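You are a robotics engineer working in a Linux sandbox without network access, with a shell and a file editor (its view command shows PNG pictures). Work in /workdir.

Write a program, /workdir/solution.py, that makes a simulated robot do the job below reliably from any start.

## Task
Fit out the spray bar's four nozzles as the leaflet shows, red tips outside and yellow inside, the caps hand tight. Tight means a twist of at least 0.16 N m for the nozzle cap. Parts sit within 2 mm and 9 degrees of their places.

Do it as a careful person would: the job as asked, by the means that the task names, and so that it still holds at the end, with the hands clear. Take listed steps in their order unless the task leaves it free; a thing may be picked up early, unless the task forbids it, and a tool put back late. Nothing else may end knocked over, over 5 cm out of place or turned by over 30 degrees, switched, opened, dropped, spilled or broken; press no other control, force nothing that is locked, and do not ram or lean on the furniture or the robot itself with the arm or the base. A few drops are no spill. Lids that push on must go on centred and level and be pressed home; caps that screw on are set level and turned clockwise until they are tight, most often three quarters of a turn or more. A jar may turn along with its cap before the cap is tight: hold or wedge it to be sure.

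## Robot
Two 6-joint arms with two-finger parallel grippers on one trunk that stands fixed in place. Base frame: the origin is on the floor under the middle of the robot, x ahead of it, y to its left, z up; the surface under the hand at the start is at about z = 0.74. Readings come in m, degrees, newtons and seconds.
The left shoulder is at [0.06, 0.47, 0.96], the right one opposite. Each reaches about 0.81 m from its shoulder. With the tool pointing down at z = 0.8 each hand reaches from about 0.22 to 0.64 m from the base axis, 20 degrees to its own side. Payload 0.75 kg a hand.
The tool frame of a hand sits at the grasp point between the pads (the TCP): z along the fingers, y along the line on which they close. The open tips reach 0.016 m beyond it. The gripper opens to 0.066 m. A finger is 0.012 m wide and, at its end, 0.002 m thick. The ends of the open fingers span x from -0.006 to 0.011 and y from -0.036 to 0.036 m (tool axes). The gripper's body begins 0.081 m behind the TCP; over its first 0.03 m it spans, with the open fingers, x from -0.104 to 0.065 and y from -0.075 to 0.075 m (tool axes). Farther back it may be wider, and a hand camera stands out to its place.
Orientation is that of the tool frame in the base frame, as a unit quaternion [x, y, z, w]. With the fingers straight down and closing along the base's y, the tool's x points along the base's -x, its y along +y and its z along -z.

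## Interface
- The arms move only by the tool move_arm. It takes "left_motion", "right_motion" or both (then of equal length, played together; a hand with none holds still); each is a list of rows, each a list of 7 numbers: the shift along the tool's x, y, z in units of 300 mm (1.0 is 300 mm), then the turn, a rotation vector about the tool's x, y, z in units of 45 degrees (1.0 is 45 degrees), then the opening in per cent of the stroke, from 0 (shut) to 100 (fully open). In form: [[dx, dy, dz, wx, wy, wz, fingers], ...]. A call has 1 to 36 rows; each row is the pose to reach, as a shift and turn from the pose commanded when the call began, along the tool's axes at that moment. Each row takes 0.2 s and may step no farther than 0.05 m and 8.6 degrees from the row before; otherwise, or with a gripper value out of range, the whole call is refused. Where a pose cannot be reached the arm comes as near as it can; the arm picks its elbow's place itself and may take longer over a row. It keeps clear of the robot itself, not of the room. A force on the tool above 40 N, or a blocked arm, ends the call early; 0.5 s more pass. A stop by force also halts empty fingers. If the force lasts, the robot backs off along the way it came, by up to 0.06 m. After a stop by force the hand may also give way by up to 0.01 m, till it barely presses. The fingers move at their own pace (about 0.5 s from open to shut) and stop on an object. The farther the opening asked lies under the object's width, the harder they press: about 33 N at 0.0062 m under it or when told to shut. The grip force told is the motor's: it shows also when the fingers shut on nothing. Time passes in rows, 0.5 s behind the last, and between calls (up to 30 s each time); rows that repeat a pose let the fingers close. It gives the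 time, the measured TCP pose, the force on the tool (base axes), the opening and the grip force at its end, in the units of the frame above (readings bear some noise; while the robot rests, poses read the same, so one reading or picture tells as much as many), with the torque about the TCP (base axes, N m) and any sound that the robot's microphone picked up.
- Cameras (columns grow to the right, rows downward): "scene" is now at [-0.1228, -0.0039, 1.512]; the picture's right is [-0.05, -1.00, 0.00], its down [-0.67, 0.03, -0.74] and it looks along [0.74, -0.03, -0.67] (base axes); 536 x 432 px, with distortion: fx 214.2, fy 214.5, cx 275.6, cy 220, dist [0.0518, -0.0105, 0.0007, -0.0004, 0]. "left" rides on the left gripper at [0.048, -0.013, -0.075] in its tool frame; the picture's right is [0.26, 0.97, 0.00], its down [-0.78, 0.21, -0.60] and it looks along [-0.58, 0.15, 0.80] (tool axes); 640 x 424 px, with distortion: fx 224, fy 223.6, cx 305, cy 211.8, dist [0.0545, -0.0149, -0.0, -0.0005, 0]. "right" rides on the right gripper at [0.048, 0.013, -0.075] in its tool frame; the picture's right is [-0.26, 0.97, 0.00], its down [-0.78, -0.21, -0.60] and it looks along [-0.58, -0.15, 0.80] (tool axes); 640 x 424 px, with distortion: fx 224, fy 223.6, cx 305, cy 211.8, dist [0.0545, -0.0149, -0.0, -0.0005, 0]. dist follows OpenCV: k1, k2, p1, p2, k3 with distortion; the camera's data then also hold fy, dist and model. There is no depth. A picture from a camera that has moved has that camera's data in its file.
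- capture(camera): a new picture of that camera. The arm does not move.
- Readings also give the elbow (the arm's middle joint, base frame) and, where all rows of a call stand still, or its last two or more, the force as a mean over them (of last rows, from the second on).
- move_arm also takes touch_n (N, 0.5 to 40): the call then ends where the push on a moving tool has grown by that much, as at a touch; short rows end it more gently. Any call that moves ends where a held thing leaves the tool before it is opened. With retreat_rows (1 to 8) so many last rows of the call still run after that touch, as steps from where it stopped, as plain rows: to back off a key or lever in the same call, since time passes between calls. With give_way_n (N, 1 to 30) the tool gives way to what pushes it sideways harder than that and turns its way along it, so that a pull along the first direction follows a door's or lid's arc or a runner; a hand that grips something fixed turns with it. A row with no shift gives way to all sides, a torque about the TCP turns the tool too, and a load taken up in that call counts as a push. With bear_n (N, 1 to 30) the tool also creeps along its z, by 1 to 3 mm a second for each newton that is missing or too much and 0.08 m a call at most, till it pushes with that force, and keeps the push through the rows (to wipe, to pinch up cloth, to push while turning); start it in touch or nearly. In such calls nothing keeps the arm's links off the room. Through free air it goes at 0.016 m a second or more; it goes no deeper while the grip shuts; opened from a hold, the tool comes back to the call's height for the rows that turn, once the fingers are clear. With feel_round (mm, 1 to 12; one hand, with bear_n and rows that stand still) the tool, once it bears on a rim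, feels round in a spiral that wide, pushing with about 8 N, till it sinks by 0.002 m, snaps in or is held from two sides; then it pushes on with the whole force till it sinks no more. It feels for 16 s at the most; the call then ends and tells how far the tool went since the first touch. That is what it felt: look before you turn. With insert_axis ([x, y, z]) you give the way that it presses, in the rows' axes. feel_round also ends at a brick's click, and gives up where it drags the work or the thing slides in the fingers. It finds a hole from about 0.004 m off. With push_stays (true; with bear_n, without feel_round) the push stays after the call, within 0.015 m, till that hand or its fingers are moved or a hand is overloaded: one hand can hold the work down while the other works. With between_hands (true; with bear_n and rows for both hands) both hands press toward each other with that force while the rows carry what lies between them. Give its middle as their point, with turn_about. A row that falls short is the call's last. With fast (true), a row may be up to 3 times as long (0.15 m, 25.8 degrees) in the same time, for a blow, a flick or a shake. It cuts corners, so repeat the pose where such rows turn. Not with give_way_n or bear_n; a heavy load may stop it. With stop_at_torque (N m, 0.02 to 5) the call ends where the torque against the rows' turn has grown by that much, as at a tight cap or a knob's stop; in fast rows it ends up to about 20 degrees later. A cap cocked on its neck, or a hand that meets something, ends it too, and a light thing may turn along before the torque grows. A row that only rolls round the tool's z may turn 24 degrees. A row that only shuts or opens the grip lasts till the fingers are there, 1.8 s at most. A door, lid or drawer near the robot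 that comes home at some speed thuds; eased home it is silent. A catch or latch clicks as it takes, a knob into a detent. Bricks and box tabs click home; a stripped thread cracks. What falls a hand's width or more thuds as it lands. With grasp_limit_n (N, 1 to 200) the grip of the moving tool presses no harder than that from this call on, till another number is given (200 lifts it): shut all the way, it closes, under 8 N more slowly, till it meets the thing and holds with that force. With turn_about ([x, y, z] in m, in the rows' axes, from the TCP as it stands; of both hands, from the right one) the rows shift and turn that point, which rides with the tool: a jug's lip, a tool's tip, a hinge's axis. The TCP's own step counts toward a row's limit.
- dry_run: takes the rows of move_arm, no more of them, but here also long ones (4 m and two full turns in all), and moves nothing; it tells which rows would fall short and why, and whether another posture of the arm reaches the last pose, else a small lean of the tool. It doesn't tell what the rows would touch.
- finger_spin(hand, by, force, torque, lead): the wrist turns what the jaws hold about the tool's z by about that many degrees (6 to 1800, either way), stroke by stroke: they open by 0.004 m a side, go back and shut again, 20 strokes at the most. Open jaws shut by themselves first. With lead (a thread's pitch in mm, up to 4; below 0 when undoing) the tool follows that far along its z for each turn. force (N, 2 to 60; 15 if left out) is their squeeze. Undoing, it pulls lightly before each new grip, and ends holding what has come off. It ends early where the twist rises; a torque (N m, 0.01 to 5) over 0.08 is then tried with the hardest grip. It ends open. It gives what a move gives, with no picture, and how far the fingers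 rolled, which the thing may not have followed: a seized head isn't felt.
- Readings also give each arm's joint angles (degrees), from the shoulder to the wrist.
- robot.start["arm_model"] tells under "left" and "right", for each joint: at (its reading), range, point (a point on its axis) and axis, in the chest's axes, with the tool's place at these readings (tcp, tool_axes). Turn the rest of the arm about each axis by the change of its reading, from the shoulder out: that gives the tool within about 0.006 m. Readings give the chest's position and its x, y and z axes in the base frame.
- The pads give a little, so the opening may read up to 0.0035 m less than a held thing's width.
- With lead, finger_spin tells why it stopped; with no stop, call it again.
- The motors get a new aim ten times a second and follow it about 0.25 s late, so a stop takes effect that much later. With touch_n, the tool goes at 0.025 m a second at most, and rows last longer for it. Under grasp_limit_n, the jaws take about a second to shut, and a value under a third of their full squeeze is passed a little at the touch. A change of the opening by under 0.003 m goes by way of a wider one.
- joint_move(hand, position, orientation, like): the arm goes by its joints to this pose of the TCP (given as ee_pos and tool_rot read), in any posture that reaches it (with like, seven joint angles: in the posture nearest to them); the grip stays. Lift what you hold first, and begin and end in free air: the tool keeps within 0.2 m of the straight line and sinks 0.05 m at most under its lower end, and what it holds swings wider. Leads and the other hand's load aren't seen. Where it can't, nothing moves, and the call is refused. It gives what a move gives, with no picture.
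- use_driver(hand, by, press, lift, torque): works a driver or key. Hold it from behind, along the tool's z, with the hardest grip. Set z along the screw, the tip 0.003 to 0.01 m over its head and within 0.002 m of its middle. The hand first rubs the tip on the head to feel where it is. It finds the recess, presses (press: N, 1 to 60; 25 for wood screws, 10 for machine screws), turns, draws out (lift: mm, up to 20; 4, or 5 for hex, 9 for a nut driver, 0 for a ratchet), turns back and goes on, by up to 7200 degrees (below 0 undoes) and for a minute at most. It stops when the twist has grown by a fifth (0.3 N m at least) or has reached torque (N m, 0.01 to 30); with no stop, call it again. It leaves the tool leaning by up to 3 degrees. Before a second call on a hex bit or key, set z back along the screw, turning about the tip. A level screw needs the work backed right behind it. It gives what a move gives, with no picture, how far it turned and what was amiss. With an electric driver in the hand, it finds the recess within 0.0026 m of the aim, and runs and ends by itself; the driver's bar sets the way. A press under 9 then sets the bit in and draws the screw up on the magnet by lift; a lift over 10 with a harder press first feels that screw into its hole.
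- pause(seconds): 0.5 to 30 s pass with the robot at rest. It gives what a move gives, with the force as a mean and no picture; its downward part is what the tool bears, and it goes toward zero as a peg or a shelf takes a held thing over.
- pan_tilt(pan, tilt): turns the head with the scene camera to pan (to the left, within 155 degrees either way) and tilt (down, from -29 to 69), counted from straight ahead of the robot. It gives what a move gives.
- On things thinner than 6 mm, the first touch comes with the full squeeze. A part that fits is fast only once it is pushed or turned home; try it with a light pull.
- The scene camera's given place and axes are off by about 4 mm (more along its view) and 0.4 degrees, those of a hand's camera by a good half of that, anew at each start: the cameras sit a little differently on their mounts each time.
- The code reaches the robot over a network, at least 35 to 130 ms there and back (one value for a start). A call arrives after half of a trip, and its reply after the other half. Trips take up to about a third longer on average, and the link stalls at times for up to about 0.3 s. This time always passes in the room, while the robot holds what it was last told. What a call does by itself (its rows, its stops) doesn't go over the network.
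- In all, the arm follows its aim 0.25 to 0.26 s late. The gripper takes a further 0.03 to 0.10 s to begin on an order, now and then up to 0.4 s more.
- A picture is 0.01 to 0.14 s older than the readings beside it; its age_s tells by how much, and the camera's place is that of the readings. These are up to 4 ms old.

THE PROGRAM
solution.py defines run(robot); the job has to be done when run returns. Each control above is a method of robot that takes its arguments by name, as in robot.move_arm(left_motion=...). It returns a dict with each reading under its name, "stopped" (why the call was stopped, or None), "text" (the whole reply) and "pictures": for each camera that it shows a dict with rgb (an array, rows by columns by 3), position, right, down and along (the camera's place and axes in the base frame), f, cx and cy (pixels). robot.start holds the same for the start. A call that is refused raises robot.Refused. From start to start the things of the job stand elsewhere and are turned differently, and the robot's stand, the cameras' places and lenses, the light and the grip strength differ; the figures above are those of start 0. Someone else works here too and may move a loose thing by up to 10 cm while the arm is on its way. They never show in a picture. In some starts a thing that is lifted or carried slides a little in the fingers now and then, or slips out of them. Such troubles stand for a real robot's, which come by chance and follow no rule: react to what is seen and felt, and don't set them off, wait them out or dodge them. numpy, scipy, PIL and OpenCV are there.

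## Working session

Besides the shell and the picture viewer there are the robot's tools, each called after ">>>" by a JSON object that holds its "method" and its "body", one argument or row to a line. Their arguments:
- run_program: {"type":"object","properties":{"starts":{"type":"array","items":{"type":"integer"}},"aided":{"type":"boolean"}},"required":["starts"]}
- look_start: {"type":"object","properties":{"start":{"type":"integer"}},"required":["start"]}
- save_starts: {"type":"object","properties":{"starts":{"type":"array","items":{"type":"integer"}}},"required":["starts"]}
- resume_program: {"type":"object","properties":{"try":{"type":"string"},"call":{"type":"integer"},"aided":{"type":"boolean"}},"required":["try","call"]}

Start 0 reads:
time: 0.0
left_ee_pos: [0.4283, 0.3706, 1.0105]
left_tool_rot: [0.0, 1.0, 0.003, -0.006]
left_wrist_force: [-0.5, -0.4, -0.5]
left_ft_torque: [0.0, -0.02, 0.01]
left_grip_width: 0.0659
left_grasp_force: 0.0
left_joint angles: [15.1, 5.4, 0.0, 92.8, -0.1, 82.6, 15.0]
left_elbow: [0.1441, 0.4468, 1.253]
right_ee_pos: [0.3456, -0.0693, 1.0032]
right_tool_rot: [-0.002, 1.0, -0.007, -0.004]
right_wrist_force: [0.6, -0.2, -0.1]
right_ft_torque: [0.01, 0.02, 0.01]
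right_grip_width: 0.0659
right_grasp_force: 0.0
right_joint angles: [54.5, 28.4, 0.0, 60.1, 0.0, 92.4, 54.3]
right_elbow: [0.1732, -0.3109, 1.195]
chest position: [-0.0, 0.0, 0.9599]
chest axes: [[1.0, 0.0, 0.0], [0.0, 1.0, 0.0], [0.0, 0.0, 1.0]]
head pan, tilt: [-2.7, 42.3]
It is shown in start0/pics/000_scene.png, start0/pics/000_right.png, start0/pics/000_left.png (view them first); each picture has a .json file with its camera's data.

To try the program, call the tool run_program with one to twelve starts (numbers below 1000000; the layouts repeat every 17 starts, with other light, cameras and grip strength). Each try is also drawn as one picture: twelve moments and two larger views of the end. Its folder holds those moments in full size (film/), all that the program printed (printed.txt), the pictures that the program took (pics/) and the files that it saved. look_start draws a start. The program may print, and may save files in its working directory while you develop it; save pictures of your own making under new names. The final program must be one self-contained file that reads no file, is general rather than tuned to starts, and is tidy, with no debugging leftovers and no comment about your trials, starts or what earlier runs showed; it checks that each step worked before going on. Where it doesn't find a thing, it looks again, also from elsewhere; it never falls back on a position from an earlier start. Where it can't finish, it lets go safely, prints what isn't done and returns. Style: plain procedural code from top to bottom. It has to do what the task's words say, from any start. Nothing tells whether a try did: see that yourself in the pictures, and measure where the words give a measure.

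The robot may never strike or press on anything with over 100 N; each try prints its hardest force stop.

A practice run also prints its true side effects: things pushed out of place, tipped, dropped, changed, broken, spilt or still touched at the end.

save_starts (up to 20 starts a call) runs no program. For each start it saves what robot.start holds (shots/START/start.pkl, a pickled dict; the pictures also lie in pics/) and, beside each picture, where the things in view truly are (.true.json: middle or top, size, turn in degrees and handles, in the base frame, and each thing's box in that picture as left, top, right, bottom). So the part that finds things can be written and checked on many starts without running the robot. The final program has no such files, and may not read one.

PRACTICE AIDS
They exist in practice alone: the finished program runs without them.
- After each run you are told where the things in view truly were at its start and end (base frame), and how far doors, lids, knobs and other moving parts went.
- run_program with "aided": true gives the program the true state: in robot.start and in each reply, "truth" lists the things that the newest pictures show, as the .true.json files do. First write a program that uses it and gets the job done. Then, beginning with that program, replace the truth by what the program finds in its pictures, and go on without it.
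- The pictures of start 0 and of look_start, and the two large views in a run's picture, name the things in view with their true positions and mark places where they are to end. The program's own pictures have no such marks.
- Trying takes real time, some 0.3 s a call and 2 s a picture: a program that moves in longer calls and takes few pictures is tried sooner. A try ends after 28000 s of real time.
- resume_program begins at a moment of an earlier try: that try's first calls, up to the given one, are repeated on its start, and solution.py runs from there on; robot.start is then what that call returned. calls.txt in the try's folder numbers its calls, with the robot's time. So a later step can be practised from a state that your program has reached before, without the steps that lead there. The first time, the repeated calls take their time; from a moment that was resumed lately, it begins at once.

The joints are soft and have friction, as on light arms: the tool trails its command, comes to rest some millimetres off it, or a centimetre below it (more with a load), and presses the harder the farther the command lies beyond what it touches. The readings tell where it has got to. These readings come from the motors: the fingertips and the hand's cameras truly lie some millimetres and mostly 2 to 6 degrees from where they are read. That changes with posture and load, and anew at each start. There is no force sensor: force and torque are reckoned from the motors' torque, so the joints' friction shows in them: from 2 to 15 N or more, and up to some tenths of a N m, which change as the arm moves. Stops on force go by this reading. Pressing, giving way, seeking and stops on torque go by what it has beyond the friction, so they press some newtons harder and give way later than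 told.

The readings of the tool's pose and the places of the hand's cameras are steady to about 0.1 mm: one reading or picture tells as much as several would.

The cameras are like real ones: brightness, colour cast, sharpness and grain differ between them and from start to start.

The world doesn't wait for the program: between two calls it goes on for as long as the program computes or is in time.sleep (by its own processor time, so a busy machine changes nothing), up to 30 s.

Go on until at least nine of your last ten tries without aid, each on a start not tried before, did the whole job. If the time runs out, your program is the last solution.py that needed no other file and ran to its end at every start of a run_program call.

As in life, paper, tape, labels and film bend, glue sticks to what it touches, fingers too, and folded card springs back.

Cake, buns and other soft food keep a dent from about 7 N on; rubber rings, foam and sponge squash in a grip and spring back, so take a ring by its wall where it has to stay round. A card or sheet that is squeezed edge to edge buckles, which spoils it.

```bash
cd /workdir && ls -laR . | head -50 && for f in start0/pics/*.json; do echo $f; cat $f; echo; done; nproc; free -g; python3 -c "import cv2, scipy, numpy; print(cv2.__version__, scipy.__version__, numpy.__version__)"; python3 --version
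```

```text
.:
total 16
drwxr-xr-x  4 agent agent 4096 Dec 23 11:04 .
drwxr-xr-x 22 root  root  4096 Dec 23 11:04 ..
drwxr-xr-x  2 agent agent 4096 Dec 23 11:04 pics
drwxr-xr-x  3 agent agent 4096 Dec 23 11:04 start0

./pics:
total 8
drwxr-xr-x 2 agent agent 4096 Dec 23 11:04 .
drwxr-xr-x 4 agent agent 4096 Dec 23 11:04 ..

./start0:
total 12
drwxr-xr-x 3 agent agent 4096 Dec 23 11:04 .
drwxr-xr-x 4 agent agent 4096 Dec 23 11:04 ..
drwxr-xr-x 2 agent agent 4096 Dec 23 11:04 pics

./start0/pics:
total 1164
drwxr-xr-x 2 agent agent   4096 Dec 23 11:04 .
drwxr-xr-x 3 agent agent   4096 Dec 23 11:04 ..
-rw-r--r-- 1 agent agent    272 Jan  1  1970 000_left.json
-rw-r--r-- 1 agent agent 405663 Jan  1  1970 000_left.png
-rw-r--r-- 1 agent agent    278 Jan  1  1970 000_right.json
-rw-r--r-- 1 agent agent 428677 Jan  1  1970 000_right.png
-rw-r--r-- 1 agent agent    279 Jan  1  1970 000_scene.json
-rw-r--r-- 1 agent agent 327972 Jan  1  1970 000_scene.png
start0/pics/000_left.json
{"position": [0.382, 0.3587, 1.0862], "right": [-0.2555, 0.9668, 0.0072], "down": [0.7823, 0.2024, 0.589], "along": [0.568, 0.1561, -0.8081], "f": 224.0, "cx": 305.0, "cy": 211.8, "fy": 223.6, "dist": [0.0545, -0.0149, -0.0, -0.0005, 0], "model": "radial", "age_s": 0.035}
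start0/pics/000_right.json
{"position": [0.2968, -0.0563, 1.0773], "right": [0.2522, 0.9676, -0.0153], "down": [0.7809, -0.1941, 0.5937], "along": [0.5716, -0.1617, -0.8045], "f": 224.0, "cx": 305.0, "cy": 211.8, "fy": 223.6, "dist": [0.0545, -0.0149, -0.0, -0.0005, 0], "model": "radial", "age_s": 0.041}
start0/pics/000_scene.json
{"position": [-0.1228, -0.0039, 1.512], "right": [-0.0472, -0.9989, 0.0], "down": [-0.6727, 0.0318, -0.7392], "along": [0.7384, -0.0349, -0.6735], "f": 214.2, "cx": 275.6, "cy": 220.0, "fy": 214.5, "dist": [0.0518, -0.0105, 0.0007, -0.0004, 0], "model": "radial", "age_s": 0.049}
2
               total        used        free      shared  buff/cache   available
Mem:               3           0           3           0           0           3
Swap:              0           0           0
4.12.0 1.16.1 2.3.5
Python 3.13.15
```

View /workdir/start0/pics/000_scene.png

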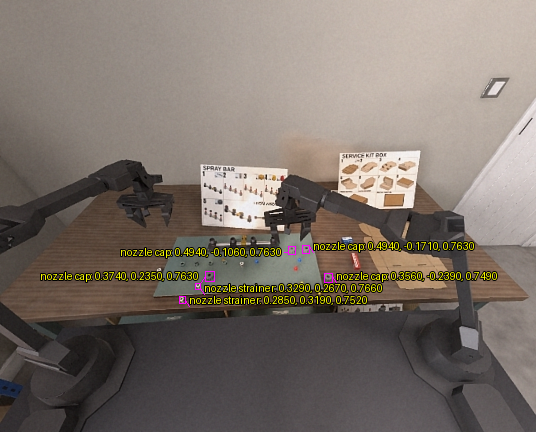

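View /workdir/start0/pics/000_right.png

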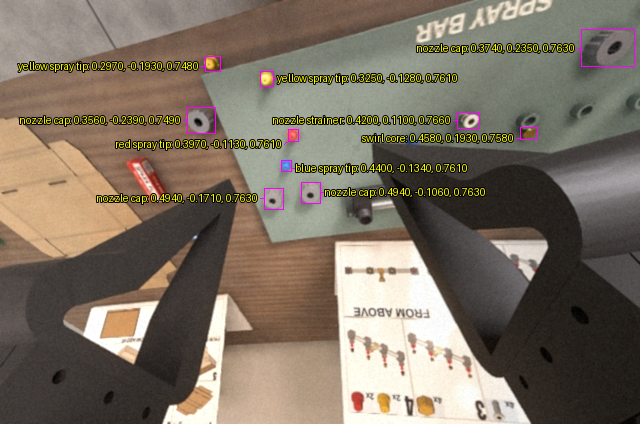

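View /workdir/start0/pics/000_left.png

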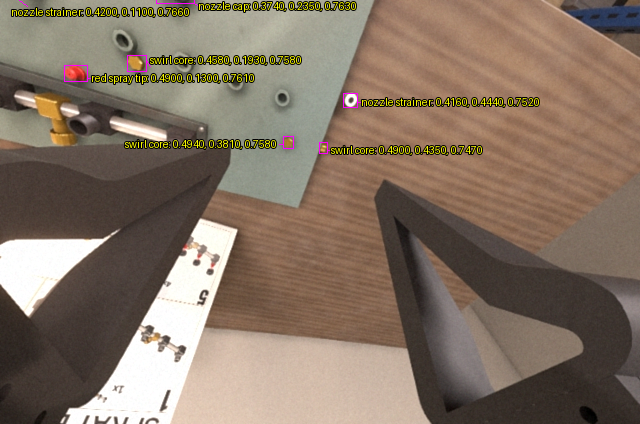

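>>> {"method": "save_starts", "body": {
  "starts": [0,1,2,3,4,5,6,7,8,9,10,11,12,13,14,15,16]
}}

```text
shots/0: start.pkl, pics/000_scene.true.json, pics/000_right.true.json, pics/000_left.true.json
shots/1: start.pkl, pics/000_scene.true.json, pics/000_right.true.json, pics/000_left.true.json
shots/2: start.pkl, pics/000_scene.true.json, pics/000_right.true.json, pics/000_left.true.json
shots/3: start.pkl, pics/000_scene.true.json, pics/000_right.true.json, pics/000_left.true.json
shots/4: start.pkl, pics/000_scene.true.json, pics/000_right.true.json, pics/000_left.true.json
shots/5: start.pkl, pics/000_scene.true.json, pics/000_right.true.json, pics/000_left.true.json
shots/6: start.pkl, pics/000_scene.true.json, pics/000_right.true.json, pics/000_left.true.json
shots/7: start.pkl, pics/000_scene.true.json, pics/000_right.true.json, pics/000_left.true.json
shots/8: start.pkl, pics/000_scene.true.json, pics/000_right.true.json, pics/000_left.true.json
shots/9: start.pkl, pics/000_scene.true.json, pics/000_right.true.json, pics/000_left.true.json
shots/10: start.pkl, pics/000_scene.true.json, pics/000_right.true.json, pics/000_left.true.json
shots/11: start.pkl, pics/000_scene.true.json, pics/000_right.true.json, pics/000_left.true.json
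shots/12: start.pkl, pics/000_scene.true.json, pics/000_right.true.json, pics/000_left.true.json
shots/13: start.pkl, pics/000_scene.true.json, pics/000_right.true.json, pics/000_left.true.json
shots/14: start.pkl, pics/000_scene.true.json, pics/000_right.true.json, pics/000_left.true.json
shots/15: start.pkl, pics/000_scene.true.json, pics/000_right.true.json, pics/000_left.true.json
shots/16: start.pkl, pics/000_scene.true.json, pics/000_right.true.json, pics/000_left.true.json
```

>>> {"method": "look_start", "body": {
  "start": 1
}}

```text
time: 0.0
left_ee_pos: [0.2715, 0.0994, 1.065]
left_tool_rot: [0.002, 1.0, 0.007, -0.003]
left_wrist_force: [1.0, 0.4, 0.0]
left_ft_torque: [0.03, -0.04, -0.03]
left_grip_width: 0.066
left_grasp_force: 0.1
left_joint angles: [60.3, 14.2, 0.0, 70.3, 0.0, 96.4, 60.1]
left_elbow: [0.125, 0.356, 1.236]
right_ee_pos: [0.3138, -0.1618, 1.0341]
right_tool_rot: [-0.002, 1.0, -0.005, -0.004]
right_wrist_force: [0.4, 0.1, -0.3]
right_ft_torque: [-0.04, 0.06, 0.02]
right_grip_width: 0.066
right_grasp_force: 0.1
right_joint angles: [50.5, 8.4, 0.0, 84.4, 0.0, 88.1, 50.2]
right_elbow: [0.125, -0.3911, 1.2479]
chest position: [0.0001, 0.0, 0.96]
chest axes: [[1.0, 0.0, 0.0], [0.0, 1.0, 0.0], [0.0, 0.0, 1.0]]
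head pan, tilt: [-12.0, 56.9]
pictures: runs/002_start1/pics/000_scene.png, runs/002_start1/pics/000_right.png, runs/002_start1/pics/000_left.png
```

```bash
cd /workdir && ls -R shots/0 runs; for f in shots/0/pics/*.true.json; do echo $f; cat $f; echo; done; python3 -c "
import pickle
d=pickle.load(open('shots/0/start.pkl','rb'))
for k,v in d.items():
    if k=='pictures':
        for c,p in v.items(): print(c,{a:(b if a!='rgb' else b.shape) for a,b in p.items()})
    else: print(k,':',v)
"
```

```text
runs:
002_start1

runs/002_start1:
pics

runs/002_start1/pics:
000_left.json
000_left.png
000_right.json
000_right.png
000_scene.json
000_scene.png

shots/0:
pics
start.pkl

shots/0/pics:
000_left.json
000_left.png
000_left.true.json
000_right.json
000_right.png
000_right.true.json
000_scene.json
000_scene.png
000_scene.true.json
shots/0/pics/000_left.true.json
{"time_s": 0.0, "things": [{"name": "nozzle strainer", "centre": [0.416, 0.444, 0.752], "size": [0.015, 0.015, 0.024], "yaw": -18.0, "tilt": 0, "foot_top_z": [0.74, 0.764], "box": [343, 93, 357, 107]}, {"name": "swirl core", "centre": [0.458, 0.193, 0.758], "size": [0.015, 0.015, 0.008], "yaw": 150.0, "tilt": 0, "foot_top_z": [0.754, 0.762], "box": [127, 55, 146, 71]}, {"name": "red spray tip", "centre": [0.397, -0.113, 0.761], "size": [0.015, 0.015, 0.015], "yaw": -97.0, "tilt": 0, "foot_top_z": [0.754, 0.769]}, {"name": "nozzle strainer", "centre": [0.42, 0.11, 0.766], "size": [0.015, 0.015, 0.024], "yaw": 74.0, "tilt": 0, "foot_top_z": [0.754, 0.778], "box": [11, -16, 44, -6]}, {"name": "swirl core", "centre": [0.49, 0.435, 0.747], "size": [0.015, 0.015, 0.008], "yaw": -2.0, "tilt": 90, "foot_top_z": [0.737, 0.758], "box": [319, 142, 327, 153]}, {"name": "yellow spray tip", "centre": [0.297, -0.193, 0.748], "size":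 [0.015, 0.015, 0.015], "yaw": 110.0, "tilt": 0, "foot_top_z": [0.74, 0.755]}, {"name": "nozzle strainer", "centre": [0.329, 0.267, 0.766], "size": [0.015, 0.015, 0.024], "yaw": -161.0, "tilt": 0, "foot_top_z": [0.754, 0.778]}, {"name": "swirl core", "centre": [0.494, 0.381, 0.758], "size": [0.015, 0.015, 0.008], "yaw": 179.0, "tilt": 0, "foot_top_z": [0.754, 0.762], "box": [283, 136, 293, 148]}, {"name": "yellow spray tip", "centre": [0.325, -0.128, 0.761], "size": [0.015, 0.015, 0.015], "yaw": -101.0, "tilt": 0, "foot_top_z": [0.754, 0.769]}, {"name": "nozzle strainer", "centre": [0.285, 0.319, 0.752], "size": [0.015, 0.015, 0.024], "yaw": 78.0, "tilt": 0, "foot_top_z": [0.74, 0.764]}, {"name": "red spray tip", "centre": [0.49, 0.13, 0.761], "size": [0.015, 0.015, 0.015], "yaw": 161.0, "tilt": 0, "foot_top_z": [0.754, 0.769], "box": [64, 65, 87, 81]}, {"name": "nozzle cap", "centre": [0.494, -0.171, 0.763], "size": [0.031, 0.031, 0.018], "yaw": 151.0, "tilt": 0, "foot_top_z": [0.754, 0.772]}, {"name": "nozzle cap", "centre": [0.374, 0.235, 0.763], "size": [0.031, 0.031, 0.018], "yaw": 128.0, "tilt": 0, "foot_top_z": [0.754, 0.772], "box": [156, -16, 194, 3]}, {"name": "nozzle cap", "centre": [0.494, -0.106, 0.763], "size": [0.031, 0.031, 0.018], "yaw": 25.0, "tilt": 0, "foot_top_z": [0.754, 0.772]}, {"name": "nozzle cap", "centre": [0.356, -0.239, 0.749], "size": [0.031, 0.031, 0.018], "yaw": 157.0, "tilt": 0, "foot_top_z": [0.74, 0.758]}, {"name": "blue spray tip", "centre": [0.44, -0.134, 0.761], "size": [0.015, 0.015, 0.015], "yaw": -90.0, "tilt": 0, "foot_top_z": [0.754, 0.769]}]}
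shots/0/pics/000_right.true.json
{"time_s": 0.0, "things": [{"name": "nozzle strainer", "centre": [0.416, 0.444, 0.752], "size": [0.015, 0.015, 0.024], "yaw": -18.0, "tilt": 0, "foot_top_z": [0.74, 0.764]}, {"name": "swirl core", "centre": [0.458, 0.193, 0.758], "size": [0.015, 0.015, 0.008], "yaw": 150.0, "tilt": 0, "foot_top_z": [0.754, 0.762], "box": [520, 127, 537, 139]}, {"name": "red spray tip", "centre": [0.397, -0.113, 0.761], "size": [0.015, 0.015, 0.015], "yaw": -97.0, "tilt": 0, "foot_top_z": [0.754, 0.769], "box": [288, 129, 298, 141]}, {"name": "nozzle strainer", "centre": [0.42, 0.11, 0.766], "size": [0.015, 0.015, 0.024], "yaw": 74.0, "tilt": 0, "foot_top_z": [0.754, 0.778], "box": [457, 112, 479, 128]}, {"name": "swirl core", "centre": [0.49, 0.435, 0.747], "size": [0.015, 0.015, 0.008], "yaw": -2.0, "tilt": 90, "foot_top_z": [0.737, 0.758]}, {"name": "yellow spray tip", "centre": [0.297, -0.193, 0.748], "size": [0.015, 0.015, 0.015], "yaw": 110.0, "tilt": 0, "foot_top_z": [0.74, 0.755], "box": [205, 56, 220, 71]}, {"name": "nozzle strainer", "centre": [0.329, 0.267, 0.766], "size": [0.015, 0.015, 0.024], "yaw": -161.0, "tilt": 0, "foot_top_z": [0.754, 0.778]}, {"name": "swirl core", "centre": [0.494, 0.381, 0.758], "size": [0.015, 0.015, 0.008], "yaw": 179.0, "tilt": 0, "foot_top_z": [0.754, 0.762]}, {"name": "yellow spray tip", "centre": [0.325, -0.128, 0.761], "size": [0.015, 0.015, 0.015], "yaw": -101.0, "tilt": 0, "foot_top_z": [0.754, 0.769], "box": [260, 71, 273, 86]}, {"name": "nozzle strainer", "centre": [0.285, 0.319, 0.752], "size": [0.015, 0.015, 0.024], "yaw": 78.0, "tilt": 0, "foot_top_z": [0.74, 0.764]}, {"name": "red spray tip", "centre": [0.49, 0.13, 0.761], "size": [0.015, 0.015, 0.015], "yaw": 161.0, "tilt": 0, "foot_top_z": [0.754, 0.769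]}, {"name": "nozzle cap", "centre": [0.494, -0.171, 0.763], "size": [0.031, 0.031, 0.018], "yaw": 151.0, "tilt": 0, "foot_top_z": [0.754, 0.772], "box": [264, 188, 283, 209]}, {"name": "nozzle cap", "centre": [0.374, 0.235, 0.763], "size": [0.031, 0.031, 0.018], "yaw": 128.0, "tilt": 0, "foot_top_z": [0.754, 0.772], "box": [581, 29, 634, 66]}, {"name": "nozzle cap", "centre": [0.494, -0.106, 0.763], "size": [0.031, 0.031, 0.018], "yaw": 25.0, "tilt": 0, "foot_top_z": [0.754, 0.772], "box": [301, 182, 320, 203]}, {"name": "nozzle cap", "centre": [0.356, -0.239, 0.749], "size": [0.031, 0.031, 0.018], "yaw": 157.0, "tilt": 0, "foot_top_z": [0.74, 0.758], "box": [187, 107, 215, 133]}, {"name": "blue spray tip", "centre": [0.44, -0.134, 0.761], "size": [0.015, 0.015, 0.015], "yaw": -90.0, "tilt": 0, "foot_top_z": [0.754, 0.769], "box": [281, 160, 291, 171]}]}
shots/0/pics/000_scene.true.json
{"time_s": 0.0, "things": [{"name": "nozzle strainer", "centre": [0.416, 0.444, 0.752], "size": [0.015, 0.015, 0.024], "yaw": -18.0, "tilt": 0, "foot_top_z": [0.74, 0.764]}, {"name": "swirl core", "centre": [0.458, 0.193, 0.758], "size": [0.015, 0.015, 0.008], "yaw": 150.0, "tilt": 0, "foot_top_z": [0.754, 0.762]}, {"name": "red spray tip", "centre": [0.397, -0.113, 0.761], "size": [0.015, 0.015, 0.015], "yaw": -97.0, "tilt": 0, "foot_top_z": [0.754, 0.769]}, {"name": "nozzle strainer", "centre": [0.42, 0.11, 0.766], "size": [0.015, 0.015, 0.024], "yaw": 74.0, "tilt": 0, "foot_top_z": [0.754, 0.778]}, {"name": "swirl core", "centre": [0.49, 0.435, 0.747], "size": [0.015, 0.015, 0.008], "yaw": -2.0, "tilt": 90, "foot_top_z": [0.737, 0.758]}, {"name": "yellow spray tip", "centre": [0.297, -0.193, 0.748], "size": [0.015, 0.015, 0.015], "yaw": 110.0, "tilt": 0, "foot_top_z": [0.74, 0.755]},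 {"name": "nozzle strainer", "centre": [0.329, 0.267, 0.766], "size": [0.015, 0.015, 0.024], "yaw": -161.0, "tilt": 0, "foot_top_z": [0.754, 0.778], "box": [195, 283, 200, 289]}, {"name": "swirl core", "centre": [0.494, 0.381, 0.758], "size": [0.015, 0.015, 0.008], "yaw": 179.0, "tilt": 0, "foot_top_z": [0.754, 0.762]}, {"name": "yellow spray tip", "centre": [0.325, -0.128, 0.761], "size": [0.015, 0.015, 0.015], "yaw": -101.0, "tilt": 0, "foot_top_z": [0.754, 0.769]}, {"name": "nozzle strainer", "centre": [0.285, 0.319, 0.752], "size": [0.015, 0.015, 0.024], "yaw": 78.0, "tilt": 0, "foot_top_z": [0.74, 0.764], "box": [179, 296, 185, 303]}, {"name": "red spray tip", "centre": [0.49, 0.13, 0.761], "size": [0.015, 0.015, 0.015], "yaw": 161.0, "tilt": 0, "foot_top_z": [0.754, 0.769]}, {"name": "nozzle cap", "centre": [0.494, -0.171, 0.763], "size": [0.031, 0.031, 0.018], "yaw": 151.0, "tilt": 0, "foot_top_z": [0.754, 0.772], "box": [302, 245, 309, 253]}, {"name": "nozzle cap", "centre": [0.374, 0.235, 0.763], "size": [0.031, 0.031, 0.018], "yaw": 128.0, "tilt": 0, "foot_top_z": [0.754, 0.772], "box": [205, 271, 214, 281]}, {"name": "nozzle cap", "centre": [0.494, -0.106, 0.763], "size": [0.031, 0.031, 0.018], "yaw": 25.0, "tilt": 0, "foot_top_z": [0.754, 0.772], "box": [288, 246, 295, 254]}, {"name": "nozzle cap", "centre": [0.356, -0.239, 0.749], "size": [0.031, 0.031, 0.018], "yaw": 157.0, "tilt": 0, "foot_top_z": [0.74, 0.758], "box": [324, 273, 332, 282]}, {"name": "blue spray tip", "centre": [0.44, -0.134, 0.761], "size": [0.015, 0.015, 0.015], "yaw": -90.0, "tilt": 0, "foot_top_z": [0.754, 0.769]}]}
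stopped : None
text : time: 0.0
left_ee_pos: [0.4283, 0.3706, 1.0105]
left_tool_rot: [0.0, 1.0, 0.003, -0.006]
left_wrist_force: [-0.5, -0.4, -0.5]
left_ft_torque: [0.0, -0.02, 0.01]
left_grip_width: 0.0659
left_grasp_force: 0.0
left_joint angles: [15.1, 5.4, 0.0, 92.8, -0.1, 82.6, 15.0]
left_elbow: [0.1441, 0.4468, 1.253]
right_ee_pos: [0.3456, -0.0693, 1.0032]
right_tool_rot: [-0.002, 1.0, -0.007, -0.004]
right_wrist_force: [0.6, -0.2, -0.1]
right_ft_torque: [0.01, 0.02, 0.01]
right_grip_width: 0.0659
right_grasp_force: 0.0
right_joint angles: [54.5, 28.4, 0.0, 60.1, 0.0, 92.4, 54.3]
right_elbow: [0.1732, -0.3109, 1.195]
chest position: [-0.0, 0.0, 0.9599]
chest axes: [[1.0, 0.0, 0.0], [0.0, 1.0, 0.0], [0.0, 0.0, 1.0]]
head pan, tilt: [-2.7, 42.3]
time : 0.0
left_ee_pos : [0.4283, 0.3706, 1.0105]
left_tool_rot : [0.0, 1.0, 0.003, -0.006]
left_wrist_force : [-0.5, -0.4, -0.5]
left_ft_torque : [0.0, -0.02, 0.01]
left_grip_width : 0.0659
left_grasp_force : 0.0
left_joint angles : [15.1, 5.4, 0.0, 92.8, -0.1, 82.6, 15.0]
left_elbow : [0.1441, 0.4468, 1.253]
right_ee_pos : [0.3456, -0.0693, 1.0032]
right_tool_rot : [-0.002, 1.0, -0.007, -0.004]
right_wrist_force : [0.6, -0.2, -0.1]
right_ft_torque : [0.01, 0.02, 0.01]
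right_grip_width : 0.0659
right_grasp_force : 0.0
right_joint angles : [54.5, 28.4, 0.0, 60.1, 0.0, 92.4, 54.3]
right_elbow : [0.1732, -0.3109, 1.195]
chest position : [-0.0, 0.0, 0.9599]
chest axes : [[1.0, 0.0, 0.0], [0.0, 1.0, 0.0], [0.0, 0.0, 1.0]]
head pan, tilt : [-2.7, 42.3]
scene {'position': array([-0.1228, -0.0039,  1.512 ]), 'right': array([-0.0472, -0.9989,  0.    ]), 'down': array([-0.6727,  0.0318, -0.7392]), 'along': array([ 0.7384, -0.0349, -0.6735]), 'f': 214.2, 'cx': 275.6, 'cy': 220.0, 'fy': 214.5, 'dist': array([ 0.0518, -0.0105,  0.0007, -0.0004,  0.    ]), 'model': 'radial', 'age_s': 0.049, 'rgb': (432, 536, 3)}
right {'position': array([ 0.2968, -0.0563,  1.0773]), 'right': array([ 0.2522,  0.9676, -0.0153]), 'down': array([ 0.7809, -0.1941,  0.5937]), 'along': array([ 0.5716, -0.1617, -0.8045]), 'f': 224.0, 'cx': 305.0, 'cy': 211.8, 'fy': 223.6, 'dist': array([ 0.0545, -0.0149, -0.    , -0.0005,  0.    ]), 'model': 'radial', 'age_s': 0.041, 'rgb': (424, 640, 3)}
left {'position': array([0.382 , 0.3587, 1.0862]), 'right': array([-0.2555,  0.9668,  0.0072]), 'down': array([0.7823, 0.2024, 0.589 ]), 'along': array([ 0.568 ,  0.1561, -0.8081]), 'f': 224.0, 'cx': 305.0, 'cy': 211.8, 'fy': 223.6, 'dist': array([ 0.0545, -0.0149, -0.    , -0.0005,  0.    ]), 'model': 'radial', 'age_s': 0.035, 'rgb': (424, 640, 3)}
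arm_model : {'left': {'at': [15.12, 5.38, 0.0, 92.84, -0.06, 82.57, 15.05], 'range': [[-175.0, 175.0], [-104.0, 70.0], [0.0, 0.0], [2.0, 178.0], [-175.0, 175.0], [-105.0, 126.0], [-175.0, 175.0]], 'point': [[0.06, 0.47, -0.0481], [0.06, 0.47, 0.0], [0.06, 0.47, 0.0], [0.1444, 0.4472, 0.2931], [0.3355, 0.3956, 0.2645], [0.431, 0.3697, 0.2502], [0.4297, 0.3702, 0.1455]], 'axis': [[0.0, 0.0, -1.0], [0.2608, 0.9654, 0.0], [0.0, 0.0, 0.0], [0.2608, 0.9654, 0.0], [-0.9555, 0.2582, 0.143], [0.261, 0.9653, 0.001], [0.0131, -0.0046, 0.9999]], 'slides': [False, False, False, False, False, False, False], 'tcp': [0.4285, 0.3707, 0.0505], 'tool_axes': [[-0.9999, 0.0006, 0.0123], [0.0007, 1.0, 0.0046], [-0.0123, 0.0046, -0.9999]]}, 'right': {'at': [54.53, 28.45, 0.0, 60.12, -0.03, 92.38, 54.28], 'range': [[-175.0, 175.0], [-104.0, 70.0], [0.0, 0.0], [2.0, 178.0], [-175.0, 175.0], [-105.0, 126.0], [-175.0, 175.0]], 'point': [[0.06, -0.47, -0.048], [0.06, -0.47, 0.0], [0.06, -0.47, 0.0], [0.1733, -0.311, 0.2354], [0.2893, -0.1481, 0.2404], [0.3473, -0.0667, 0.2429], [0.3463, -0.0681, 0.1382]], 'axis': [[0.0, 0.0, 1.0], [-0.8145, 0.5802, 0.0], [0.0, 0.0, 0.0], [-0.8145, 0.5802, 0.0], [0.58, 0.8142, 0.025], [-0.8145, 0.5802, -0.0004], [-0.0092, -0.0137, -0.9999]], 'slides': [False, False, False, False, False, False, False], 'tcp': [0.3455, -0.0694, 0.0432], 'tool_axes': [[-1.0, -0.0036, 0.0085], [-0.0037, 0.9999, -0.0137], [-0.0085, -0.0137, -0.9999]]}}
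```

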